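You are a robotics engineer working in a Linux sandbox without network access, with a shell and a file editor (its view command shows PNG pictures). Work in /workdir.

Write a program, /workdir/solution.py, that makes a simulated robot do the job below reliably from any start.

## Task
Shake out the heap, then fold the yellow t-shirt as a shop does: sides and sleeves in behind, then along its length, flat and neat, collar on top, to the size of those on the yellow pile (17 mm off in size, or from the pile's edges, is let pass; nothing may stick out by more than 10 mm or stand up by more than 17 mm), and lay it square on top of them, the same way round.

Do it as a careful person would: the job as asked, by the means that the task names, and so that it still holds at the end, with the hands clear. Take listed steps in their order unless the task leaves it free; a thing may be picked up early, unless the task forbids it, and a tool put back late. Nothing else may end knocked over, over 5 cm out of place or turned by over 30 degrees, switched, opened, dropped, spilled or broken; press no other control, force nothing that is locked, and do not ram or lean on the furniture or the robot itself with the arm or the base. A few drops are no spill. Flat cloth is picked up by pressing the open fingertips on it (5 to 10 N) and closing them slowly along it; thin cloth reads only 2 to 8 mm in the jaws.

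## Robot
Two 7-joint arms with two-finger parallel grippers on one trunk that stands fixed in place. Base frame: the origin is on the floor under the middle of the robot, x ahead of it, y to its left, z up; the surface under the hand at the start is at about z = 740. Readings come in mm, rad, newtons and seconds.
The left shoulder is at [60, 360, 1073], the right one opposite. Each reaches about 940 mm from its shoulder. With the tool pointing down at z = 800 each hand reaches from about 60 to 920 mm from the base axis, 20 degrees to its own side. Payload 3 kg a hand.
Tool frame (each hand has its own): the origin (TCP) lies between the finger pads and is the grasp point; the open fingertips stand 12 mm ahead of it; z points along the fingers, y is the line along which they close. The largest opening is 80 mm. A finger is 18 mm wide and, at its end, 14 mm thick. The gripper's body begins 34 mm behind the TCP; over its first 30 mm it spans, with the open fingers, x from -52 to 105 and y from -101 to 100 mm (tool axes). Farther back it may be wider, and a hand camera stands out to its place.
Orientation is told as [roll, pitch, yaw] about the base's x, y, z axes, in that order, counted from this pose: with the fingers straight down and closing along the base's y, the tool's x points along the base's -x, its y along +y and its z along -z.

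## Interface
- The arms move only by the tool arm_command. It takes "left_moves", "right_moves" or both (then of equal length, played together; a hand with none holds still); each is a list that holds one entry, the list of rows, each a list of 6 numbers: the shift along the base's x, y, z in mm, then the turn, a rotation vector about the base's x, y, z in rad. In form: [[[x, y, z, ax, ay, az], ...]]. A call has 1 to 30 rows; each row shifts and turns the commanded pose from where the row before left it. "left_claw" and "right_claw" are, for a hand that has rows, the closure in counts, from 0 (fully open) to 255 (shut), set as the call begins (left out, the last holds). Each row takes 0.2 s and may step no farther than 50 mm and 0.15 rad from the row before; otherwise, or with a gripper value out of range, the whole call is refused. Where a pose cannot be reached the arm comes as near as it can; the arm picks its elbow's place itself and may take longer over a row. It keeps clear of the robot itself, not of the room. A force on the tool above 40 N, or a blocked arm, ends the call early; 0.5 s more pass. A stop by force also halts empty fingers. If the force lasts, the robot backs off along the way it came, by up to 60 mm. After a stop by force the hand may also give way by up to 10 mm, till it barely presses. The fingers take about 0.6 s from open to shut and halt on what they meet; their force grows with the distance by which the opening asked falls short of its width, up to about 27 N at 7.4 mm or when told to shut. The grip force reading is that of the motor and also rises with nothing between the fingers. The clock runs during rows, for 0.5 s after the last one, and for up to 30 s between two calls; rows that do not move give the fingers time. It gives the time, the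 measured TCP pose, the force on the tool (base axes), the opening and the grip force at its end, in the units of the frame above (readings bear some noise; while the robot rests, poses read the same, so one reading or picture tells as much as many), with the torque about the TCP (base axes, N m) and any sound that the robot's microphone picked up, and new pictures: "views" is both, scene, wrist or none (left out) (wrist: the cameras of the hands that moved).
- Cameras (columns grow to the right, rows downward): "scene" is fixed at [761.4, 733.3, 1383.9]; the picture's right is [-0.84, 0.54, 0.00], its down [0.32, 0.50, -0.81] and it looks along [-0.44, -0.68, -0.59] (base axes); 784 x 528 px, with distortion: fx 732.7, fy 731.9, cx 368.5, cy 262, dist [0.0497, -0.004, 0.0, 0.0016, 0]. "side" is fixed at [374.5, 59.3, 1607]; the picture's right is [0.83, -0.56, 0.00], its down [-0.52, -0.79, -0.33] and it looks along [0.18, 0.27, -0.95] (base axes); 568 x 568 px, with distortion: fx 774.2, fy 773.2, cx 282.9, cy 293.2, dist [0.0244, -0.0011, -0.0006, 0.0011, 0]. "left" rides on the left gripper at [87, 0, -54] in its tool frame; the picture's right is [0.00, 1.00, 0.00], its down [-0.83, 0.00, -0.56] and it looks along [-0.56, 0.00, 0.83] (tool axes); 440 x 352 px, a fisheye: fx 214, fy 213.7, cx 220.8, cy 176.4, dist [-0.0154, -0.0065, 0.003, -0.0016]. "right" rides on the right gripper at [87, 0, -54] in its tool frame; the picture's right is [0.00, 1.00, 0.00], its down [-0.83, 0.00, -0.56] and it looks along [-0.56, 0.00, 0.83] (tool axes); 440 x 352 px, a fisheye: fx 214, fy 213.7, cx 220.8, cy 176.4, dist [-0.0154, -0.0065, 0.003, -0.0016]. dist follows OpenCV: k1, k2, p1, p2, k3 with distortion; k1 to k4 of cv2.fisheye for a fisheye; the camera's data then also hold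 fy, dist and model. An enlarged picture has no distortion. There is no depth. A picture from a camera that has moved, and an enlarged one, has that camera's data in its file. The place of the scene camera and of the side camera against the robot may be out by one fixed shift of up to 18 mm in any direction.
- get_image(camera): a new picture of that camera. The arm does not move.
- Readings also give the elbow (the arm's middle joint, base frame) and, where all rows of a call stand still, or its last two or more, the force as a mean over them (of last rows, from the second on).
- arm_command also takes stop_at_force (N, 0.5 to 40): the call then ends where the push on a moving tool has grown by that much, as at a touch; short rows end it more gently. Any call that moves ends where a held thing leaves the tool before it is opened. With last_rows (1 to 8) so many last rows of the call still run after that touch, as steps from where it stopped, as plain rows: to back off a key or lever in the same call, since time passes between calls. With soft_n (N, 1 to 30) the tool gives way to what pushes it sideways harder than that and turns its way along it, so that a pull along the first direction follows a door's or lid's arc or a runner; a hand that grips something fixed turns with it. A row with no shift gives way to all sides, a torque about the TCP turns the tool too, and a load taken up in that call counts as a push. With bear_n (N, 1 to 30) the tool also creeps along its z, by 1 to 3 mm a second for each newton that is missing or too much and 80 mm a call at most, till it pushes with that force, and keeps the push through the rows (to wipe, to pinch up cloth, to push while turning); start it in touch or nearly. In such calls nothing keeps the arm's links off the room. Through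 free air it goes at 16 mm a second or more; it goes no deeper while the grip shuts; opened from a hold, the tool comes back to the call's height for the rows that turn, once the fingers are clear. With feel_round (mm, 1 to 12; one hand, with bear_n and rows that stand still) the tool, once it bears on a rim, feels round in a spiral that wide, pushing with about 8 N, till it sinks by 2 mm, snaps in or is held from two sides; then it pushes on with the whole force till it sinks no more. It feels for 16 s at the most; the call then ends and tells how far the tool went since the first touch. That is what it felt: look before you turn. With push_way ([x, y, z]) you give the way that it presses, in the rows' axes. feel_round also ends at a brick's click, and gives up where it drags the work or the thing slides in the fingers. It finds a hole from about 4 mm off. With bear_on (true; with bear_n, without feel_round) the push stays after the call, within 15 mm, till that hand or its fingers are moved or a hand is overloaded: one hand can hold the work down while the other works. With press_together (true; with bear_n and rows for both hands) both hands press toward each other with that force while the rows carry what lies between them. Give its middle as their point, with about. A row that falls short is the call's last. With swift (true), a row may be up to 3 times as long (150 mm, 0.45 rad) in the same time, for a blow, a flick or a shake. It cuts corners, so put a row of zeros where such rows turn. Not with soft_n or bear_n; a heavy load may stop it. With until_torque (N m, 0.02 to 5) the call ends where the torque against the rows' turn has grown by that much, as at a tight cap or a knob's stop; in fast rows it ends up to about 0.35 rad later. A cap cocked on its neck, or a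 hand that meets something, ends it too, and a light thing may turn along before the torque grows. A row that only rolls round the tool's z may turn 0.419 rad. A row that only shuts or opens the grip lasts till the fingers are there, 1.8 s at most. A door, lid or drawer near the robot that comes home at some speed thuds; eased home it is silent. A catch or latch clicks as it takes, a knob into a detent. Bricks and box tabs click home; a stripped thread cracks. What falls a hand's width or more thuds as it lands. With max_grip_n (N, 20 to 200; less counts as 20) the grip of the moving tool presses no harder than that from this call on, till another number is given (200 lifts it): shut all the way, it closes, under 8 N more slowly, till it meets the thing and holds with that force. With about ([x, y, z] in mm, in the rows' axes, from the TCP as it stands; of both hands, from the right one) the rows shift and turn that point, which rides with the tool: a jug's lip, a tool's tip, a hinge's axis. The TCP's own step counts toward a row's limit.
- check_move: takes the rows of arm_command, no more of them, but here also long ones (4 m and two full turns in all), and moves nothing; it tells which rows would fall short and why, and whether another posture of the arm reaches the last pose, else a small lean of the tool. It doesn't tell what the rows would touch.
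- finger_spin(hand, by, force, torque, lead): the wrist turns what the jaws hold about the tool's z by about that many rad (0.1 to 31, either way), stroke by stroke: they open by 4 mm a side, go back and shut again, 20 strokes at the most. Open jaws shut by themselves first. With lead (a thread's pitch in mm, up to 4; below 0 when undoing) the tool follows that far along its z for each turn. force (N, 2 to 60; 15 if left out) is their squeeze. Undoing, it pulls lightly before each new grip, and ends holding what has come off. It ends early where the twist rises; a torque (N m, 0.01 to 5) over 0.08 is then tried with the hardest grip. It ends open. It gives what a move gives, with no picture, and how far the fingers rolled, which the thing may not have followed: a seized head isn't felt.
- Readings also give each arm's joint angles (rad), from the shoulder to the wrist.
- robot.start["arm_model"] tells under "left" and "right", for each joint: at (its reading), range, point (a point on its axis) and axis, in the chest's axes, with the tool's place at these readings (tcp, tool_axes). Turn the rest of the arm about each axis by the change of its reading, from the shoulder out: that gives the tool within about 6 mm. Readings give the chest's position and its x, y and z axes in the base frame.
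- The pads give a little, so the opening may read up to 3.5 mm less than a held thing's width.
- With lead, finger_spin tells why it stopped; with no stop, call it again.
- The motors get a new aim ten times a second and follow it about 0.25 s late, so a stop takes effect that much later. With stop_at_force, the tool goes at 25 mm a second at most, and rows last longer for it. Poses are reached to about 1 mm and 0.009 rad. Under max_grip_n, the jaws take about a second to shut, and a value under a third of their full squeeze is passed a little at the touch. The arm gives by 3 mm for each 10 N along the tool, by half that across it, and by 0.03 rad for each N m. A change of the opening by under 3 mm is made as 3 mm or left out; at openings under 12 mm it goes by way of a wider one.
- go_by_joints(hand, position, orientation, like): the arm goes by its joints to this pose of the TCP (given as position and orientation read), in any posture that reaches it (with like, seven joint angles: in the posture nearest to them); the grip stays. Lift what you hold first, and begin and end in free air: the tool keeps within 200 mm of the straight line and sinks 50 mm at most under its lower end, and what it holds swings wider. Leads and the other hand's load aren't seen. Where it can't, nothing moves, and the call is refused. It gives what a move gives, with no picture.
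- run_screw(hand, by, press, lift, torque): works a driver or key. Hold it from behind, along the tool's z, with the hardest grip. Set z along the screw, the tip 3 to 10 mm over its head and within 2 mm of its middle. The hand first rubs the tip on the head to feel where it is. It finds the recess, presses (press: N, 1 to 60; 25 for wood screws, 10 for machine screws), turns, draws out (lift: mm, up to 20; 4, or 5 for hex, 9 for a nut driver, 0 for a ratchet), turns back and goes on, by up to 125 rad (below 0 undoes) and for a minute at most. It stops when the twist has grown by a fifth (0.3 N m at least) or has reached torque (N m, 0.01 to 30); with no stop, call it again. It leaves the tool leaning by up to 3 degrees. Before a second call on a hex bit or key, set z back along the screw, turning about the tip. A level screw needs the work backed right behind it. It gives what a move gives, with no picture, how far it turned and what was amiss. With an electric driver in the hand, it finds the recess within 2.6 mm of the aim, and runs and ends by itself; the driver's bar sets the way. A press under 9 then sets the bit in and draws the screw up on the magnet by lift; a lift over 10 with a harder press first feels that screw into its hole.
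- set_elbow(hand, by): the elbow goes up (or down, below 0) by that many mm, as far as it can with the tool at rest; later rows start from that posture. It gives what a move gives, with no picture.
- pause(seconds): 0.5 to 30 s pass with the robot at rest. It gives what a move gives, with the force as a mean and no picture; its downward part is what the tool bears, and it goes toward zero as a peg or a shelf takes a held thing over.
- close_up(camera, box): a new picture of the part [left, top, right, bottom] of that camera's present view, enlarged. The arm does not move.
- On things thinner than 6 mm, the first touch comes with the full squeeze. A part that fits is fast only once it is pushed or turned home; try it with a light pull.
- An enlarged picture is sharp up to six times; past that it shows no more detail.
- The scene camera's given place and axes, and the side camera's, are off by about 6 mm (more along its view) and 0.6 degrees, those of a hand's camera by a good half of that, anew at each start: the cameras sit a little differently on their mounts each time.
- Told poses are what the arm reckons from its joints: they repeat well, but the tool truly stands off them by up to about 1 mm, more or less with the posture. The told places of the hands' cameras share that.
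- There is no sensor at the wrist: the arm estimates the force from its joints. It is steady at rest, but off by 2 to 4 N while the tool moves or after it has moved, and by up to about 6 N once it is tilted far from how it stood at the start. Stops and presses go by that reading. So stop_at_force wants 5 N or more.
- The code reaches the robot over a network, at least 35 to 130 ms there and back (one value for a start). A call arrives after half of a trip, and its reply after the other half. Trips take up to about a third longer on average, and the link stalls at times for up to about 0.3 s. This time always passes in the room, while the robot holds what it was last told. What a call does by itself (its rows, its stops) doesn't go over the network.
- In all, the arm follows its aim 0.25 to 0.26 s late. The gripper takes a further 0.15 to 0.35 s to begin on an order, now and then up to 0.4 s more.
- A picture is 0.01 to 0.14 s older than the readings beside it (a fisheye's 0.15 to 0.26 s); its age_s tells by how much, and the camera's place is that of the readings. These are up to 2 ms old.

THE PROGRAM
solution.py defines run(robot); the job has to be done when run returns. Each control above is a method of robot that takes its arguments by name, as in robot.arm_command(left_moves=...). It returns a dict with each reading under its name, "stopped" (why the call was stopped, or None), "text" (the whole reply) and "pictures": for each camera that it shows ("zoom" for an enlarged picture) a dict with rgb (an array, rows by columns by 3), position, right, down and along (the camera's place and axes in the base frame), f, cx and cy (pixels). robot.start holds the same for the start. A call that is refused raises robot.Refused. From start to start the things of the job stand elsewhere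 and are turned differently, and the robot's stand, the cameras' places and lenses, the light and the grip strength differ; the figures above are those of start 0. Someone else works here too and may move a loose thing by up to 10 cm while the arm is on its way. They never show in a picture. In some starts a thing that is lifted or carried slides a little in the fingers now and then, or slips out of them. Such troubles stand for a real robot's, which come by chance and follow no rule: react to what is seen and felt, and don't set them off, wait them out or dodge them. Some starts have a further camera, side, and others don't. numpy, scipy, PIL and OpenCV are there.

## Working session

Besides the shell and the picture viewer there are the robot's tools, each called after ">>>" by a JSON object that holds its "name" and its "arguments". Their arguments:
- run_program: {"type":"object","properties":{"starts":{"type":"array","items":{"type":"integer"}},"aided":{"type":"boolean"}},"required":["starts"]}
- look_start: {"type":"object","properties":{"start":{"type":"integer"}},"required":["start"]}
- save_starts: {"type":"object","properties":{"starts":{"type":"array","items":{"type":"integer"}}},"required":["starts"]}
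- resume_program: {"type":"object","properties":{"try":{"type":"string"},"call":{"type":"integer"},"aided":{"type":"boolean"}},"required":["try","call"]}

Start 0 reads:
t: 0.0
left_position: [478.4, 481.2, 1015.0]
left_orientation: [0.0, 0.0, 0.0]
left_wrist_force: [0.0, 0.0, 0.0]
left_moment: [0.0, 0.0, 0.0]
left_opening: 80.0
left_grip_force: 0.0
left_joint angles: [-0.304, -0.264, 0.023, 2.515, 0.007, 0.89, -0.288]
left_elbow: [58.0, 357.0, 1399.9]
right_position: [407.5, 47.5, 1100.5]
right_orientation: [0.0, 0.0, 0.0]
right_wrist_force: [0.0, 0.0, 0.0]
right_moment: [0.0, 0.0, 0.0]
right_opening: 80.0
right_grip_force: 0.1
right_joint angles: [0.749, -0.058, 0.113, 2.059, 0.007, 1.14, 0.859]
right_elbow: [99.7, -309.9, 1393.0]
chest position: [-0.1, -0.0, 1072.9]
chest axes: [[1.0, 0.0, 0.0], [0.0, 1.0, 0.0], [0.0, 0.0, 1.0]]
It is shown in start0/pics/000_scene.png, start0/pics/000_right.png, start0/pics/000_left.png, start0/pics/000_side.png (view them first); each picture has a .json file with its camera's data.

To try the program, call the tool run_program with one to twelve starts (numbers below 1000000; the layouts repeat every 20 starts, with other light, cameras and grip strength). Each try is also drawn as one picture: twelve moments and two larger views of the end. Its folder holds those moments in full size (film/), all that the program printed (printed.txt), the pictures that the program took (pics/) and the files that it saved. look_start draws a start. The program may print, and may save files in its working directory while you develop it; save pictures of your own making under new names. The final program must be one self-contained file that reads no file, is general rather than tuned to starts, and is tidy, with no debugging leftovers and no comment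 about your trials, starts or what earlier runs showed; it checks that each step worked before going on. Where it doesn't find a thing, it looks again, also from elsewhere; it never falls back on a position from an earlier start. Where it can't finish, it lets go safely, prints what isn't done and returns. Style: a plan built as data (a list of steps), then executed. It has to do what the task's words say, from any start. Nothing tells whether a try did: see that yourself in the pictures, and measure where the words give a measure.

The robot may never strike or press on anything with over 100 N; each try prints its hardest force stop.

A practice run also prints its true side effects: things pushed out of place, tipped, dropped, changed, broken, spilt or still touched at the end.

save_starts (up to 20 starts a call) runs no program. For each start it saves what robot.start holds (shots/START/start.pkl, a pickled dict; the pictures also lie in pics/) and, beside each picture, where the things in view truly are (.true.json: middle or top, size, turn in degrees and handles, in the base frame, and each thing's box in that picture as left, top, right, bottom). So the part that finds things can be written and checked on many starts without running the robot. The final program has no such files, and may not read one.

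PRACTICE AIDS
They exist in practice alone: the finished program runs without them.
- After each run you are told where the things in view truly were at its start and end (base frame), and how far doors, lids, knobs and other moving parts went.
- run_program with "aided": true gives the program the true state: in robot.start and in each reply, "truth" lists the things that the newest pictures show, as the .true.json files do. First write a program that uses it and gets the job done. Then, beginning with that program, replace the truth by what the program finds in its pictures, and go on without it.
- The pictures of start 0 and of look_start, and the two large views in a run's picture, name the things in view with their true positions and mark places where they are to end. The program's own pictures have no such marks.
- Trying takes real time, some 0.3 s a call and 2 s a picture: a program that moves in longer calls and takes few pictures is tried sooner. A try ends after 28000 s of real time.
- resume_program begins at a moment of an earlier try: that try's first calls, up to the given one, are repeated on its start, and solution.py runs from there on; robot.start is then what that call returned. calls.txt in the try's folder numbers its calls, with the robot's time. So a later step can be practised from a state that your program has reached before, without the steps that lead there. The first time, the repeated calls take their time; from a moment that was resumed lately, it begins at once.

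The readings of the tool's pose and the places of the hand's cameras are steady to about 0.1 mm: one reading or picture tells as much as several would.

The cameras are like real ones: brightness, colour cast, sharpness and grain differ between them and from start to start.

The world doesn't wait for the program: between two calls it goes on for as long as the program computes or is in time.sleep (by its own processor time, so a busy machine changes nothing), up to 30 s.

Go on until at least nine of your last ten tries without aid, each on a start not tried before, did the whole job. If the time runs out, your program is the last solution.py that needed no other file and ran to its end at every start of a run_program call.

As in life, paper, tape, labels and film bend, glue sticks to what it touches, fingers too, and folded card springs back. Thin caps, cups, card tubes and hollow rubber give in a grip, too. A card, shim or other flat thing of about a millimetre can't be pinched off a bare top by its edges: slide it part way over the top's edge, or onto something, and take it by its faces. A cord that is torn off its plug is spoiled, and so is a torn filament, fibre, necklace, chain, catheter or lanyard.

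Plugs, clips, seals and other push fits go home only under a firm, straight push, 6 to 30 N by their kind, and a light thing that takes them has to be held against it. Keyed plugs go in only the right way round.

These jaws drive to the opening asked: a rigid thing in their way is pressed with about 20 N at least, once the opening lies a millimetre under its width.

```bash
cd /workdir; ls -laR . | head -50; cat start0/pics/*.json; nproc; free -g; python3 -c "import cv2, scipy, numpy; print(cv2.__version__, scipy.__version__, numpy.__version__)"; pip list 2>/dev/null
```

```text
.:
total 16
drwxr-xr-x  4 agent agent 4096 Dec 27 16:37 .
drwxr-xr-x 22 root  root  4096 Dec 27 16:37 ..
drwxr-xr-x  2 agent agent 4096 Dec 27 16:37 pics
drwxr-xr-x  3 agent agent 4096 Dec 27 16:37 start0

./pics:
total 8
drwxr-xr-x 2 agent agent 4096 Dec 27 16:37 .
drwxr-xr-x 4 agent agent 4096 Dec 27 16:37 ..

./start0:
total 12
drwxr-xr-x 3 agent agent 4096 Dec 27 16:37 .
drwxr-xr-x 4 agent agent 4096 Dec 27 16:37 ..
drwxr-xr-x 2 agent agent 4096 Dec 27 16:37 pics

./start0/pics:
total 1352
drwxr-xr-x 2 agent agent   4096 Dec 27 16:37 .
drwxr-xr-x 3 agent agent   4096 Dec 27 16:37 ..
-rw-r--r-- 1 agent agent    269 Jan  1  1970 000_left.json
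-rw-r--r-- 1 agent agent 172130 Jan  1  1970 000_left.png
-rw-r--r-- 1 agent agent    269 Jan  1  1970 000_right.json
-rw-r--r-- 1 agent agent 188536 Jan  1  1970 000_right.png
-rw-r--r-- 1 agent agent    269 Jan  1  1970 000_scene.json
-rw-r--r-- 1 agent agent 522177 Jan  1  1970 000_scene.png
-rw-r--r-- 1 agent agent    273 Jan  1  1970 000_side.json
-rw-r--r-- 1 agent agent 463192 Jan  1  1970 000_side.png
{"position": [390.6, 480.4, 1068.3], "right": [-0.0013, 1.0, 0.0001], "down": [0.8266, 0.001, 0.5629], "along": [0.5629, 0.0008, -0.8266], "f": 214.0, "cx": 220.8, "cy": 176.4, "fy": 213.7, "dist": [-0.0154, -0.0065, 0.003, -0.0016], "model": "fisheye", "age_s": 0.189}{"position": [320.0, 47.2, 1154.1], "right": [-0.0019, 1.0, -0.0009], "down": [0.8267, 0.002, 0.5626], "along": [0.5626, 0.0004, -0.8267], "f": 214.0, "cx": 220.8, "cy": 176.4, "fy": 213.7, "dist": [-0.0154, -0.0065, 0.003, -0.0016], "model": "fisheye", "age_s": 0.241}{"position": [761.4, 733.3, 1383.9], "right": [-0.8428, 0.5382, 0.0], "down": [0.3162, 0.4952, -0.8092], "along": [-0.4355, -0.682, -0.5876], "f": 732.7, "cx": 368.5, "cy": 262.0, "fy": 731.9, "dist": [0.0497, -0.004, 0.0, 0.0016, 0], "model": "radial", "age_s": 0.104}{"position": [374.5, 59.3, 1607.0], "right": [0.8318, -0.5551, 0.0], "down": [-0.5249, -0.7865, -0.3254], "along": [0.1806, 0.2707, -0.9456], "f": 774.2, "cx": 282.9, "cy": 293.2, "fy": 773.2, "dist": [0.0244, -0.0011, -0.0006, 0.0011, 0], "model": "radial", "age_s": 0.11}2
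               total        used        free      shared  buff/cache   available
Mem:               3           0           3           0           0           3
Swap:              0           0           0
4.12.0 1.16.1 2.3.5
```

View /workdir/start0/pics/000_scene.png

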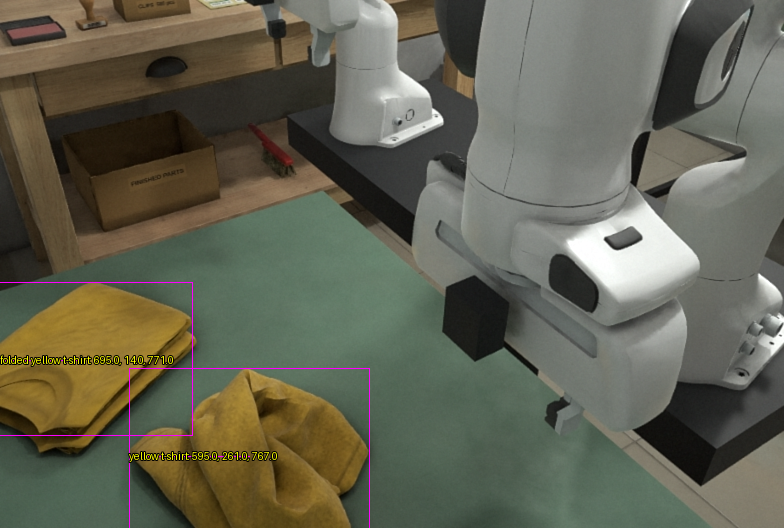

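View /workdir/start0/pics/000_side.png

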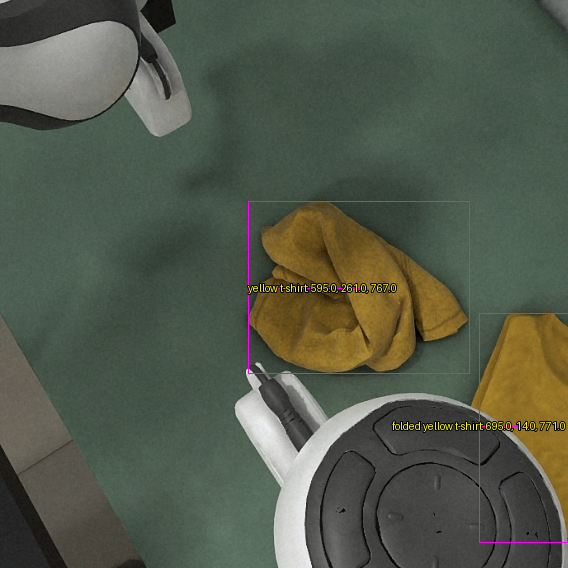

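View /workdir/start0/pics/000_left.png

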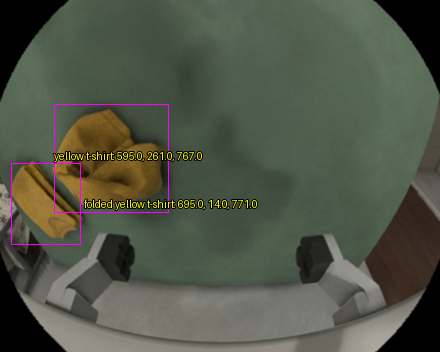

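View /workdir/start0/pics/000_right.png

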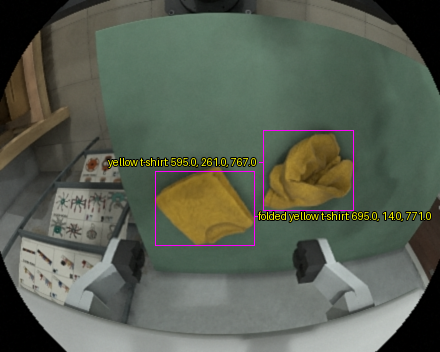

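>>> {"name": "save_starts", "arguments": {"starts": [0,1,2,3,4,5,6,7,8,9,10,11,12,13,14,15,16,17,18,19]}}

```text
shots/0: start.pkl, pics/000_scene.true.json, pics/000_right.true.json, pics/000_left.true.json, pics/000_side.true.json
shots/1: start.pkl, pics/000_scene.true.json, pics/000_right.true.json, pics/000_left.true.json, pics/000_side.true.json
shots/2: start.pkl, pics/000_scene.true.json, pics/000_right.true.json, pics/000_left.true.json, pics/000_side.true.json
shots/3: start.pkl, pics/000_scene.true.json, pics/000_right.true.json, pics/000_left.true.json, pics/000_side.true.json
shots/4: start.pkl, pics/000_scene.true.json, pics/000_right.true.json, pics/000_left.true.json, pics/000_side.true.json
shots/5: start.pkl, pics/000_scene.true.json, pics/000_right.true.json, pics/000_left.true.json, pics/000_side.true.json
shots/6: start.pkl, pics/000_scene.true.json, pics/000_right.true.json, pics/000_left.true.json, pics/000_side.true.json
shots/7: start.pkl, pics/000_scene.true.json, pics/000_right.true.json, pics/000_left.true.json, pics/000_side.true.json
shots/8: start.pkl, pics/000_scene.true.json, pics/000_right.true.json, pics/000_left.true.json, pics/000_side.true.json
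shots/9: start.pkl, pics/000_scene.true.json, pics/000_right.true.json, pics/000_left.true.json, pics/000_side.true.json
shots/10: start.pkl, pics/000_scene.true.json, pics/000_right.true.json, pics/000_left.true.json, pics/000_side.true.json
shots/11: start.pkl, pics/000_scene.true.json, pics/000_right.true.json, pics/000_left.true.json, pics/000_side.true.json
shots/12: start.pkl, pics/000_scene.true.json, pics/000_right.true.json, pics/000_left.true.json, pics/000_side.true.json
shots/13: start.pkl, pics/000_scene.true.json, pics/000_right.true.json, pics/000_left.true.json, pics/000_side.true.json
shots/14: start.pkl, pics/000_scene.true.json, pics/000_right.true.json, pics/000_left.true.json, pics/000_side.true.json
shots/15: start.pkl, pics/000_scene.true.json, pics/000_right.true.json, pics/000_left.true.json, pics/000_side.true.json
shots/16: start.pkl, pics/000_scene.true.json, pics/000_right.true.json, pics/000_left.true.json, pics/000_side.true.json
shots/17: start.pkl, pics/000_scene.true.json, pics/000_right.true.json, pics/000_left.true.json, pics/000_side.true.json
shots/18: start.pkl, pics/000_scene.true.json, pics/000_right.true.json, pics/000_left.true.json, pics/000_side.true.json
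shots/19: start.pkl, pics/000_scene.true.json, pics/000_right.true.json, pics/000_left.true.json, pics/000_side.true.json
```

```bash
cd /workdir; ls shots/0 shots/0/pics; cat shots/0/pics/000_right.true.json; echo; python3 -c "
import pickle
d=pickle.load(open('shots/0/start.pkl','rb'))
for k,v in d.items():
    if k=='pictures':
        for c,p in v.items(): print(c,{a:(b if a!='rgb' else b.shape) for a,b in p.items()})
    else: print(k,repr(v))
"
```

```text
shots/0:
pics
start.pkl

shots/0/pics:
000_left.json
000_left.png
000_left.true.json
000_right.json
000_right.png
000_right.true.json
000_scene.json
000_scene.png
000_scene.true.json
000_side.json
000_side.png
000_side.true.json
{"time_s": 0.0, "things": [{"name": "yellow t-shirt", "centre": [595.0, 261.0, 767.0], "corners": [[480.0, 303.0, 747.0], [527.0, 190.0, 777.0], [691.0, 163.0, 743.0], [635.0, 372.0, 748.0]], "top_z": 816.0, "own_corners": [[605.0, 256.0, 741.0], [572.0, 305.0, 741.0], [550.0, 339.0, 742.0], [645.0, 184.0, 741.0]], "lies_open": 0.25, "neck": [599.0, 369.0, 743.0], "box": [263, 130, 353, 210]}, {"name": "folded yellow t-shirt", "centre": [695.0, 14.0, 771.0], "size": [189.0, 229.0, 21.0], "yaw": -60.0, "tilt": 0, "foot_top_z": [761.0, 782.0], "box": [155, 171, 254, 245]}]}
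stopped None
text 't: 0.0\nleft_position: [478.4, 481.2, 1015.0]\nleft_orientation: [0.0, 0.0, 0.0]\nleft_wrist_force: [0.0, 0.0, 0.0]\nleft_moment: [0.0, 0.0, 0.0]\nleft_opening: 80.0\nleft_grip_force: 0.0\nleft_joint angles: [-0.304, -0.264, 0.023, 2.515, 0.007, 0.89, -0.288]\nleft_elbow: [58.0, 357.0, 1399.9]\nright_position: [407.5, 47.5, 1100.5]\nright_orientation: [0.0, 0.0, 0.0]\nright_wrist_force: [0.0, 0.0, 0.0]\nright_moment: [0.0, 0.0, 0.0]\nright_opening: 80.0\nright_grip_force: 0.1\nright_joint angles: [0.749, -0.058, 0.113, 2.059, 0.007, 1.14, 0.859]\nright_elbow: [99.7, -309.9, 1393.0]\nchest position: [-0.1, -0.0, 1072.9]\nchest axes: [[1.0, 0.0, 0.0], [0.0, 1.0, 0.0], [0.0, 0.0, 1.0]]'
t 0.0
left_position [478.4, 481.2, 1015.0]
left_orientation [0.0, 0.0, 0.0]
left_wrist_force [0.0, 0.0, 0.0]
left_moment [0.0, 0.0, 0.0]
left_opening 80.0
left_grip_force 0.0
left_joint angles [-0.304, -0.264, 0.023, 2.515, 0.007, 0.89, -0.288]
left_elbow [58.0, 357.0, 1399.9]
right_position [407.5, 47.5, 1100.5]
right_orientation [0.0, 0.0, 0.0]
right_wrist_force [0.0, 0.0, 0.0]
right_moment [0.0, 0.0, 0.0]
right_opening 80.0
right_grip_force 0.1
right_joint angles [0.749, -0.058, 0.113, 2.059, 0.007, 1.14, 0.859]
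right_elbow [99.7, -309.9, 1393.0]
chest position [-0.1, -0.0, 1072.9]
chest axes [[1.0, 0.0, 0.0], [0.0, 1.0, 0.0], [0.0, 0.0, 1.0]]
scene {'position': array([ 761.4,  733.3, 1383.9]), 'right': array([-0.8428,  0.5382,  0.    ]), 'down': array([ 0.3162,  0.4952, -0.8092]), 'along': array([-0.4355, -0.682 , -0.5876]), 'f': 732.7, 'cx': 368.5, 'cy': 262.0, 'fy': 731.9, 'dist': array([ 0.0497, -0.004 ,  0.    ,  0.0016,  0.    ]), 'model': 'radial', 'age_s': 0.104, 'rgb': (528, 784, 3)}
right {'position': array([ 320. ,   47.2, 1154.1]), 'right': array([-1.9e-03,  1.0e+00, -9.0e-04]), 'down': array([0.8267, 0.002 , 0.5626]), 'along': array([ 5.626e-01,  4.000e-04, -8.267e-01]), 'f': 214.0, 'cx': 220.8, 'cy': 176.4, 'fy': 213.7, 'dist': array([-0.0154, -0.0065,  0.003 , -0.0016]), 'model': 'fisheye', 'age_s': 0.241, 'rgb': (352, 440, 3)}
left {'position': array([ 390.6,  480.4, 1068.3]), 'right': array([-1.3e-03,  1.0e+00,  1.0e-04]), 'down': array([0.8266, 0.001 , 0.5629]), 'along': array([ 5.629e-01,  8.000e-04, -8.266e-01]), 'f': 214.0, 'cx': 220.8, 'cy': 176.4, 'fy': 213.7, 'dist': array([-0.0154, -0.0065,  0.003 , -0.0016]), 'model': 'fisheye', 'age_s': 0.189, 'rgb': (352, 440, 3)}
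side {'position': array([ 374.5,   59.3, 1607. ]), 'right': array([ 0.8318, -0.5551,  0.    ]), 'down': array([-0.5249, -0.7865, -0.3254]), 'along': array([ 0.1806,  0.2707, -0.9456]), 'f': 774.2, 'cx': 282.9, 'cy': 293.2, 'fy': 773.2, 'dist': array([ 0.0244, -0.0011, -0.0006,  0.0011,  0.    ]), 'model': 'radial', 'age_s': 0.11, 'rgb': (568, 568, 3)}
arm_model {'left': {'at': [-0.30404, -0.26354, 0.02199, 2.51519, 0.00698, 0.88994, -0.28763], 'range': [[-2.86234, 2.86234], [-1.72788, 1.72788], [-2.86234, 2.86234], [0.10472, 3.03687], [-2.86234, 2.86234], [-0.57596, 3.12414], [-3.64774, 2.07694]], 'point': [[60.0, 360.0, 0.0], [60.0, 360.0, 0.0], [-18.5, 335.4, 305.1], [58.0, 357.5, 326.6], [394.1, 456.2, 148.9], [394.1, 456.2, 148.9], [478.4, 481.2, 41.9]], 'axis': [[0.0, 0.0, -1.0], [-0.2994, 0.9541, 0.0], [0.2485, 0.078, -0.9655], [-0.2792, 0.9602, 0.0057], [-0.7451, -0.2204, 0.6295], [-0.2834, 0.959, 0.0003], [0.0002, -0.0003, 1.0]], 'slides': [False, False, False, False, False, False, False], 'tcp': [478.4, 481.2, -58.1], 'tool_axes': [[-1.0, 0.0003, 0.0002], [0.0003, 1.0, 0.0003], [-0.0002, 0.0003, -1.0]]}, 'right': {'at': [0.7491, -0.05742, 0.11327, 2.05949, 0.00716, 1.13935, 0.8587], 'range': [[-2.86234, 2.86234], [-1.72788, 1.72788], [-2.86234, 2.86234], [0.10472, 3.03687], [-2.86234, 2.86234], [-0.57596, 3.12414], [-3.64774, 2.07694]], 'point': [[60.0, -360.0, 0.0], [60.0, -360.0, 0.0], [46.7, -372.3, 315.5], [100.3, -309.8, 320.2], [350.2, -19.1, 234.5], [350.2, -19.1, 234.5], [407.6, 47.5, 127.4]], 'axis': [[0.0, 0.0, 1.0], [-0.681, 0.7323, 0.0], [-0.042, -0.039, 0.9984], [-0.7592, 0.6508, -0.0065], [0.5932, 0.6878, -0.4184], [-0.7573, 0.6531, 0.0], [-0.0002, -0.0002, -1.0]], 'slides': [False, False, False, False, False, False, False], 'tcp': [407.6, 47.5, 27.4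], 'tool_axes': [[-1.0, -0.0004, 0.0002], [-0.0004, 1.0, -0.0002], [-0.0002, -0.0002, -1.0]]}}
```

```bash
cd /workdir; python3 -c "
import pickle,json,cv2,numpy as np
for s in range(20):
    d=pickle.load(open(f'shots/{s}/start.pkl','rb'))
    print(s,d['left_position'],d['right_position'],d['chest position'],list(d['pictures']))
    for c in ('scene','side'):
        if c in d['pictures']:
            p=d['pictures'][c]; print('   ',c,p['position'],p['along'],p['f'],p['rgb'].shape)
    seen={}
    for c in d['pictures']:
        t=json.load(open(f'shots/{s}/pics/000_{c}.true.json'))
        for o in (t if isinstance(t,list) else t['things']):
            o=dict(o); o.pop('box',None); seen[o['name']]=o
    for o in seen.values(): print('      ',o)
"
```

```text
0 [478.4, 481.2, 1015.0] [407.5, 47.5, 1100.5] [-0.1, -0.0, 1072.9] ['scene', 'right', 'left', 'side']
    scene [ 761.4  733.3 1383.9] [-0.4355 -0.682  -0.5876] 732.7 (528, 784, 3)
    side [ 374.5   59.3 1607. ] [ 0.1806  0.2707 -0.9456] 774.2 (568, 568, 3)
       {'name': 'yellow t-shirt', 'centre': [595.0, 261.0, 767.0], 'corners': [[480.0, 303.0, 747.0], [527.0, 190.0, 777.0], [691.0, 163.0, 743.0], [635.0, 372.0, 748.0]], 'top_z': 816.0, 'own_corners': [[605.0, 256.0, 741.0], [572.0, 305.0, 741.0], [550.0, 339.0, 742.0], [645.0, 184.0, 741.0]], 'lies_open': 0.25, 'neck': [599.0, 369.0, 743.0]}
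       {'name': 'folded yellow t-shirt', 'centre': [695.0, 14.0, 771.0], 'size': [189.0, 229.0, 21.0], 'yaw': -60.0, 'tilt': 0, 'foot_top_z': [761.0, 782.0]}
1 [380.4, 504.5, 1054.4] [589.7, 29.7, 1100.8] [0.1, -0.1, 1073.0] ['scene', 'right', 'left', 'side']
    scene [ 878.3  501.1 1510.9] [-0.4392 -0.4548 -0.7748] 732.7 (528, 784, 3)
    side [ 413.   140.3 1657.6] [ 0.1235  0.1528 -0.9805] 774.2 (568, 568, 3)
       {'name': 'yellow t-shirt', 'centre': [599.0, 285.0, 767.0], 'corners': [[490.0, 330.0, 748.0], [552.0, 172.0, 747.0], [667.0, 214.0, 777.0], [702.0, 376.0, 743.0]], 'top_z': 816.0, 'own_corners': [[604.0, 294.0, 741.0], [554.0, 263.0, 741.0], [519.0, 244.0, 742.0], [679.0, 331.0, 741.0]], 'lies_open': 0.24, 'neck': [492.0, 294.0, 743.0]}
       {'name': 'folded yellow t-shirt', 'centre': [667.0, -64.0, 750.0], 'size': [189.0, 229.0, 21.0], 'yaw': -96.0, 'tilt': 0, 'foot_top_z': [738.0, 762.0]}
2 [396.8, 441.5, 1034.5] [580.7, -20.3, 1008.9] [-0.0, 0.0, 1073.1] ['scene', 'right', 'left', 'side']
    scene [ 838.8  704.7 1269.4] [-0.5359 -0.6676 -0.5168] 732.7 (528, 784, 3)
    side [ 733.9  198.1 1585.3] [-0.3665  0.12   -0.9227] 774.2 (568, 568, 3)
       {'name': 'yellow t-shirt', 'centre': [601.0, 281.0, 767.0], 'corners': [[530.0, 182.0, 747.0], [658.0, 203.0, 784.0], [721.0, 347.0, 743.0], [505.0, 349.0, 748.0]], 'top_z': 816.0, 'own_corners': [[608.0, 289.0, 741.0], [552.0, 271.0, 741.0], [514.0, 259.0, 742.0], [689.0, 308.0, 741.0]], 'lies_open': 0.24, 'neck': [499.0, 314.0, 743.0]}
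       {'name': 'folded yellow t-shirt', 'centre': [630.0, 37.0, 750.0], 'size': [189.0, 229.0, 21.0], 'yaw': -101.0, 'tilt': 0, 'foot_top_z': [738.0, 762.0]}
3 [383.2, 418.0, 1055.2] [482.1, 48.1, 1021.5] [-0.1, -0.0, 1073.0] ['scene', 'right', 'left', 'side']
    scene [ 827.7  548.  1415. ] [-0.5544 -0.4111 -0.7236] 732.7 (528, 784, 3)
    side [ 303.5  198.6 1581.2] [ 0.3283  0.0572 -0.9428] 774.2 (568, 568, 3)
       {'name': 'yellow t-shirt', 'centre': [596.0, 288.0, 767.0], 'corners': [[480.0, 303.0, 748.0], [580.0, 167.0, 747.0], [683.0, 246.0, 784.0], [671.0, 403.0, 743.0]], 'top_z': 816.0, 'own_corners': [[599.0, 298.0, 741.0], [558.0, 255.0, 741.0], [530.0, 227.0, 742.0], [661.0, 353.0, 741.0]], 'lies_open': 0.25, 'neck': [490.0, 268.0, 743.0]}
       {'name': 'folded yellow t-shirt', 'centre': [580.0, -38.0, 750.0], 'size': [189.0, 229.0, 21.0], 'yaw': -86.0, 'tilt': 0, 'foot_top_z': [738.0, 762.0]}
4 [432.9, 525.1, 1068.5] [611.6, 10.2, 1007.4] [-0.0, -0.1, 1073.1] ['scene', 'right', 'left', 'side']
    scene [ 891.8   34.5 1488. ] [-0.5783  0.345  -0.7393] 732.7 (528, 784, 3)
    side [ 378.4  356.3 1648.9] [ 0.1532 -0.2314 -0.9607] 774.2 (568, 568, 3)
       {'name': 'yellow t-shirt', 'centre': [586.0, 258.0, 767.0], 'corners': [[495.0, 226.0, 784.0], [615.0, 124.0, 743.0], [679.0, 330.0, 748.0], [511.0, 354.0, 747.0]], 'top_z': 816.0, 'own_corners': [[592.0, 249.0, 741.0], [590.0, 308.0, 741.0], [590.0, 348.0, 742.0], [587.0, 166.0, 741.0]], 'lies_open': 0.24, 'neck': [647.0, 347.0, 743.0]}
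       {'name': 'folded yellow t-shirt', 'centre': [579.0, -43.0, 750.0], 'size': [189.0, 229.0, 21.0], 'yaw': -79.0, 'tilt': 0, 'foot_top_z': [738.0, 762.0]}
5 [500.9, 483.6, 1000.0] [481.8, 58.7, 1034.7] [0.2, 0.1, 1073.1] ['scene', 'right', 'left', 'side']
    scene [  89.2  671.7 1289.3] [ 0.6249 -0.6059 -0.4923] 732.7 (528, 784, 3)
    side [ 618.8  178.3 1578.2] [-0.2343  0.077  -0.9691] 774.2 (568, 568, 3)
       {'name': 'yellow t-shirt', 'centre': [593.0, 267.0, 768.0], 'corners': [[505.0, 358.0, 747.0], [549.0, 178.0, 778.0], [645.0, 159.0, 752.0], [651.0, 362.0, 751.0]], 'top_z': 813.0, 'own_corners': [[643.0, 226.0, 742.0], [651.0, 317.0, 742.0], [634.0, 354.0, 741.0], [600.0, 174.0, 741.0]], 'lies_open': 0.2, 'neck': [510.0, 327.0, 742.0]}
       {'name': 'folded yellow t-shirt', 'centre': [603.0, -56.0, 750.0], 'size': [189.0, 229.0, 21.0], 'yaw': -93.0, 'tilt': 0, 'foot_top_z': [738.0, 762.0]}
6 [390.8, 352.8, 1098.5] [544.3, -17.4, 1044.3] [0.0, 0.2, 1072.9] ['scene', 'right', 'left', 'side']
    scene [ 892.3 -132.7 1383. ] [-0.6382  0.4795 -0.6023] 732.7 (528, 784, 3)
    side [ 223.5  166.2 1577. ] [ 0.4209 -0.046  -0.9059] 774.2 (568, 568, 3)
       {'name': 'yellow t-shirt', 'centre': [582.0, 265.0, 768.0], 'corners': [[483.0, 254.0, 778.0], [519.0, 163.0, 752.0], [694.0, 266.0, 751.0], [612.0, 387.0, 747.0]], 'top_z': 813.0, 'own_corners': [[574.0, 200.0, 742.0], [656.0, 242.0, 742.0], [678.0, 276.0, 741.0], [508.0, 208.0, 741.0]], 'lies_open': 0.2, 'neck': [588.0, 367.0, 742.0]}
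       {'name': 'folded yellow t-shirt', 'centre': [721.0, -33.0, 750.0], 'size': [189.0, 229.0, 21.0], 'yaw': -107.0, 'tilt': 0, 'foot_top_z': [738.0, 762.0]}
7 [346.7, 403.2, 1095.1] [409.3, 37.3, 1084.8] [-0.1, 0.0, 1073.0] ['scene', 'right', 'left', 'side']
    scene [ 742.4  680.5 1373.5] [-0.4887 -0.6106 -0.6232] 732.7 (528, 784, 3)
    side [ 682.7  102.3 1585.7] [-0.3937  0.2283 -0.8904] 774.2 (568, 568, 3)
       {'name': 'yellow t-shirt', 'centre': [575.0, 272.0, 768.0], 'corners': [[455.0, 281.0, 752.0], [628.0, 174.0, 751.0], [697.0, 303.0, 747.0], [519.0, 355.0, 778.0]], 'top_z': 813.0, 'own_corners': [[513.0, 249.0, 742.0], [589.0, 197.0, 742.0], [629.0, 193.0, 741.0], [490.0, 312.0, 741.0]], 'lies_open': 0.2, 'neck': [667.0, 315.0, 742.0]}
       {'name': 'folded yellow t-shirt', 'centre': [699.0, -21.0, 750.0], 'size': [189.0, 229.0, 21.0], 'yaw': -103.0, 'tilt': 0, 'foot_top_z': [738.0, 762.0]}
8 [397.4, 376.5, 1102.4] [580.5, 5.5, 1080.0] [-0.1, 0.1, 1073.0] ['scene', 'right', 'left', 'side']
    scene [ 872.1   -4.7 1475. ] [-0.5811  0.3627 -0.7285] 732.7 (528, 784, 3)
    side [ 266.3   49.9 1577.5] [ 0.3673  0.2948 -0.8821] 774.2 (568, 568, 3)
       {'name': 'yellow t-shirt', 'centre': [602.0, 277.0, 767.0], 'corners': [[510.0, 197.0, 747.0], [639.0, 188.0, 784.0], [734.0, 313.0, 743.0], [525.0, 366.0, 748.0]], 'top_z': 816.0, 'own_corners': [[611.0, 283.0, 741.0], [552.0, 278.0, 741.0], [512.0, 276.0, 742.0], [694.0, 283.0, 741.0]], 'lies_open': 0.24, 'neck': [510.0, 333.0, 743.0]}
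       {'name': 'folded yellow t-shirt', 'centre': [591.0, -6.0, 750.0], 'size': [189.0, 229.0, 21.0], 'yaw': -118.0, 'tilt': 0, 'foot_top_z': [738.0, 762.0]}
9 [427.1, 444.0, 1027.7] [650.2, -14.9, 1041.2] [-0.1, 0.0, 1072.9] ['scene', 'right', 'left', 'side']
    scene [ 918.2  405.1 1494.5] [-0.4932 -0.3981 -0.7735] 732.7 (528, 784, 3)
    side [ 339.7  240.5 1638.3] [ 0.2808 -0.1029 -0.9542] 774.2 (568, 568, 3)
       {'name': 'yellow t-shirt', 'centre': [583.0, 286.0, 768.0], 'corners': [[480.0, 243.0, 751.0], [601.0, 161.0, 747.0], [671.0, 333.0, 778.0], [604.0, 404.0, 752.0]], 'top_z': 813.0, 'own_corners': [[567.0, 349.0, 742.0], [507.0, 280.0, 742.0], [499.0, 240.0, 741.0], [632.0, 365.0, 741.0]], 'lies_open': 0.2, 'neck': [616.0, 189.0, 742.0]}
       {'name': 'folded yellow t-shirt', 'centre': [614.0, -10.0, 750.0], 'size': [189.0, 229.0, 21.0], 'yaw': -66.0, 'tilt': 0, 'foot_top_z': [738.0, 762.0]}
10 [363.1, 454.4, 1009.9] [527.5, -2.7, 1091.6] [-0.1, 0.0, 1073.3] ['scene', 'right', 'left', 'side']
    scene [ 718.3  757.2 1332.5] [-0.4181 -0.7242 -0.5483] 732.7 (528, 784, 3)
    side [ 204.9  307.1 1595. ] [ 0.4356 -0.2133 -0.8745] 774.2 (568, 568, 3)
       {'name': 'yellow t-shirt', 'centre': [577.0, 268.0, 768.0], 'corners': [[491.0, 319.0, 778.0], [465.0, 225.0, 752.0], [667.0, 202.0, 751.0], [674.0, 348.0, 747.0]], 'top_z': 813.0, 'own_corners': [[531.0, 221.0, 742.0], [622.0, 205.0, 742.0], [660.0, 219.0, 741.0], [483.0, 268.0, 741.0]], 'lies_open': 0.2, 'neck': [643.0, 346.0, 742.0]}
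       {'name': 'folded yellow t-shirt', 'centre': [747.0, 36.0, 750.0], 'size': [189.0, 229.0, 21.0], 'yaw': -96.0, 'tilt': 0, 'foot_top_z': [738.0, 762.0]}
11 [396.5, 518.4, 1022.3] [409.3, 32.4, 1083.8] [-0.0, -0.1, 1072.9] ['scene', 'right', 'left', 'side']
    scene [ 746.3  756.2 1381.8] [-0.4799 -0.6487 -0.5906] 732.7 (528, 784, 3)
    side [ 520.9  109.4 1631.1] [-0.0865  0.1768 -0.9804] 774.2 (568, 568, 3)
       {'name': 'yellow t-shirt', 'centre': [568.0, 278.0, 767.0], 'corners': [[431.0, 284.0, 743.0], [615.0, 170.0, 748.0], [680.0, 326.0, 747.0], [560.0, 375.0, 784.0]], 'top_z': 816.0, 'own_corners': [[558.0, 275.0, 741.0], [615.0, 262.0, 741.0], [654.0, 252.0, 742.0], [479.0, 301.0, 741.0]], 'lies_open': 0.25, 'neck': [639.0, 197.0, 743.0]}
       {'name': 'folded yellow t-shirt', 'centre': [702.0, -45.0, 771.0], 'size': [189.0, 229.0, 21.0], 'yaw': -83.0, 'tilt': 0, 'foot_top_z': [761.0, 782.0]}
12 [469.6, 471.9, 1074.5] [408.4, 32.8, 1084.7] [0.1, -0.0, 1073.0] ['scene', 'right', 'left', 'side']
    scene [ 8.8630e+02 -1.1000e+00  1.4241e+03] [-0.6335  0.3291 -0.7003] 732.7 (528, 784, 3)
    side [ 317.   176.7 1615.2] [ 0.2542  0.083  -0.9636] 774.2 (568, 568, 3)
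       {'name': 'yellow t-shirt', 'centre': [568.0, 277.0, 767.0], 'corners': [[431.0, 276.0, 743.0], [620.0, 172.0, 748.0], [678.0, 331.0, 747.0], [555.0, 373.0, 784.0]], 'top_z': 816.0, 'own_corners': [[558.0, 274.0, 741.0], [616.0, 264.0, 741.0], [655.0, 255.0, 742.0], [478.0, 296.0, 741.0]], 'lies_open': 0.24, 'neck': [643.0, 200.0, 743.0]}
       {'name': 'folded yellow t-shirt', 'centre': [710.0, -38.0, 771.0], 'size': [189.0, 229.0, 21.0], 'yaw': -66.0, 'tilt': 0, 'foot_top_z': [761.0, 782.0]}
13 [404.1, 536.6, 1022.6] [483.2, 45.5, 1006.2] [-0.0, -0.1, 1073.0] ['scene', 'right', 'left', 'side']
    scene [ 661.1  868.4 1288.2] [-0.3095 -0.8136 -0.4923] 732.7 (528, 784, 3)
    side [ 843.2  118.5 1908.4] [-0.3609  0.1817 -0.9147] 774.2 (568, 568, 3)
       {'name': 'yellow t-shirt', 'centre': [597.0, 287.0, 767.0], 'corners': [[483.0, 314.0, 748.0], [569.0, 168.0, 747.0], [680.0, 235.0, 784.0], [684.0, 393.0, 743.0]], 'top_z': 816.0, 'own_corners': [[601.0, 297.0, 741.0], [557.0, 258.0, 741.0], [525.0, 233.0, 742.0], [669.0, 345.0, 741.0]], 'lies_open': 0.25, 'neck': [490.0, 279.0, 743.0]}
       {'name': 'folded yellow t-shirt', 'centre': [658.0, -13.0, 750.0], 'size': [189.0, 229.0, 21.0], 'yaw': -105.0, 'tilt': 0, 'foot_top_z': [738.0, 762.0]}
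14 [370.7, 370.4, 1071.3] [484.8, 24.3, 1028.2] [0.1, 0.1, 1073.0] ['scene', 'right', 'left', 'side']
    scene [ 654.6  690.  1341.9] [-0.3344 -0.687  -0.6452] 732.7 (528, 784, 3)
    side [ 656.9   64.1 1561.2] [-0.3381  0.3166 -0.8862] 774.2 (568, 568, 3)
       {'name': 'yellow t-shirt', 'centre': [575.0, 288.0, 767.0], 'corners': [[476.0, 384.0, 743.0], [538.0, 177.0, 748.0], [690.0, 250.0, 747.0], [633.0, 366.0, 784.0]], 'top_z': 816.0, 'own_corners': [[565.0, 293.0, 741.0], [599.0, 245.0, 741.0], [621.0, 212.0, 742.0], [523.0, 365.0, 741.0]], 'lies_open': 0.24, 'neck': [573.0, 181.0, 743.0]}
       {'name': 'folded yellow t-shirt', 'centre': [644.0, -27.0, 750.0], 'size': [189.0, 229.0, 21.0], 'yaw': -86.0, 'tilt': 0, 'foot_top_z': [738.0, 762.0]}
15 [306.7, 412.5, 1090.4] [406.5, 52.5, 1051.6] [0.2, -0.2, 1072.9] ['scene', 'right', 'left', 'side']
    scene [ 631.4  766.9 1349.7] [-0.324  -0.7333 -0.5978] 732.7 (528, 784, 3)
    side [ 694.7  149.2 1588.1] [-0.4147  0.1691 -0.8941] 774.2 (568, 568, 3)
       {'name': 'yellow t-shirt', 'centre': [584.0, 286.0, 768.0], 'corners': [[479.0, 246.0, 751.0], [598.0, 161.0, 747.0], [673.0, 330.0, 778.0], [608.0, 403.0, 752.0]], 'top_z': 813.0, 'own_corners': [[569.0, 350.0, 742.0], [507.0, 282.0, 742.0], [498.0, 242.0, 741.0], [634.0, 364.0, 741.0]], 'lies_open': 0.2, 'neck': [614.0, 188.0, 742.0]}
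       {'name': 'folded yellow t-shirt', 'centre': [698.0, -3.0, 750.0], 'size': [189.0, 229.0, 21.0], 'yaw': -81.0, 'tilt': 0, 'foot_top_z': [738.0, 762.0]}
16 [394.0, 468.6, 1019.7] [407.2, 51.0, 1090.4] [-0.0, 0.0, 1073.1] ['scene', 'right', 'left', 'side']
    scene [ 876.6 1013.1 1528.4] [-0.4337 -0.7168 -0.5461] 732.7 (528, 784, 3)
    side [ 363.9  364.  1615.4] [ 0.1791 -0.2504 -0.9514] 774.2 (568, 568, 3)
       {'name': 'yellow t-shirt', 'centre': [579.0, 266.0, 768.0], 'corners': [[482.0, 286.0, 778.0], [488.0, 189.0, 752.0], [686.0, 233.0, 751.0], [645.0, 373.0, 747.0]], 'top_z': 813.0, 'own_corners': [[551.0, 207.0, 742.0], [642.0, 221.0, 742.0], [674.0, 247.0, 741.0], [491.0, 235.0, 741.0]], 'lies_open': 0.2, 'neck': [616.0, 361.0, 742.0]}
       {'name': 'folded yellow t-shirt', 'centre': [592.0, -10.0, 750.0], 'size': [189.0, 229.0, 21.0], 'yaw': -117.0, 'tilt': 0, 'foot_top_z': [738.0, 762.0]}
17 [417.2, 501.7, 1096.4] [409.2, 33.3, 1105.2] [0.1, 0.0, 1073.1] ['scene', 'right', 'left', 'side']
    scene [ 843.9 -165.7 1368.5] [-0.6072  0.5468 -0.5765] 732.7 (528, 784, 3)
    side [ 393.1  309.4 1654.5] [ 0.1247 -0.154  -0.9802] 774.2 (568, 568, 3)
       {'name': 'yellow t-shirt', 'centre': [576.0, 269.0, 768.0], 'corners': [[494.0, 326.0, 778.0], [462.0, 234.0, 752.0], [661.0, 196.0, 751.0], [679.0, 341.0, 747.0]], 'top_z': 813.0, 'own_corners': [[527.0, 225.0, 742.0], [616.0, 203.0, 742.0], [655.0, 214.0, 741.0], [483.0, 275.0, 741.0]], 'lies_open': 0.2, 'neck': [648.0, 342.0, 742.0]}
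       {'name': 'folded yellow t-shirt', 'centre': [665.0, -37.0, 750.0], 'size': [189.0, 229.0, 21.0], 'yaw': -80.0, 'tilt': 0, 'foot_top_z': [738.0, 762.0]}
18 [398.8, 448.4, 1001.5] [408.3, 48.6, 1060.6] [0.1, 0.1, 1073.1] ['scene', 'right', 'left', 'side']
    scene [ 787.   743.2 1256.3] [-0.5328 -0.6866 -0.4947] 732.7 (528, 784, 3)
    side [ 673.6  249.8 1576. ] [-0.3273 -0.013  -0.9448] 704.7 (568, 568, 3)
       {'name': 'yellow t-shirt', 'centre': [579.0, 291.0, 767.0], 'corners': [[508.0, 198.0, 748.0], [676.0, 217.0, 747.0], [660.0, 346.0, 784.0], [517.0, 414.0, 743.0]], 'top_z': 816.0, 'own_corners': [[572.0, 299.0, 741.0], [589.0, 243.0, 741.0], [599.0, 204.0, 742.0], [555.0, 380.0, 741.0]], 'lies_open': 0.24, 'neck': [543.0, 190.0, 743.0]}
       {'name': 'folded yellow t-shirt', 'centre': [701.0, -48.0, 750.0], 'size': [189.0, 229.0, 21.0], 'yaw': -98.0, 'tilt': 0, 'foot_top_z': [738.0, 762.0]}
19 [397.8, 463.5, 1026.0] [653.4, -43.6, 1012.0] [-0.1, -0.1, 1072.8] ['scene', 'right', 'left', 'side']
    scene [ 831.4  707.6 1361.4] [-0.4674 -0.6558 -0.5929] 732.7 (528, 784, 3)
    side [ 719.5  113.7 1630.8] [-0.3576  0.2057 -0.9109] 774.2 (568, 568, 3)
       {'name': 'yellow t-shirt', 'centre': [594.0, 269.0, 768.0], 'corners': [[486.0, 334.0, 747.0], [575.0, 172.0, 778.0], [673.0, 179.0, 752.0], [626.0, 377.0, 751.0]], 'top_z': 813.0, 'own_corners': [[654.0, 242.0, 742.0], [638.0, 333.0, 742.0], [612.0, 364.0, 741.0], [626.0, 182.0, 741.0]], 'lies_open': 0.2, 'neck': [499.0, 305.0, 742.0]}
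       {'name': 'folded yellow t-shirt', 'centre': [603.0, 4.0, 750.0], 'size': [189.0, 229.0, 21.0], 'yaw': -76.0, 'tilt': 0, 'foot_top_z': [738.0, 762.0]}
```

```bash
cd /workdir; mkdir -p tmp; python3 -c "
import pickle,json,cv2,numpy as np
for cam,sz in (('right',(440,352)),('scene',(392,264)),('side',(340,340)),('left',(440,352))):
  ims=[]
  for s in range(20):
    d=pickle.load(open(f'shots/{s}/start.pkl','rb'))
    im=cv2.resize(d['pictures'][cam]['rgb'],sz,interpolation=cv2.INTER_AREA)[:,:,::-1].copy()
    cv2.putText(im,str(s),(5,20),0,0.7,(0,0,255),2)
    ims.append(im)
  cv2.imwrite(f'tmp/all_{cam}.png',np.vstack([np.hstack(ims[i*5:i*5+5]) for i in range(4)]))
"
```

```text
(no output)
```

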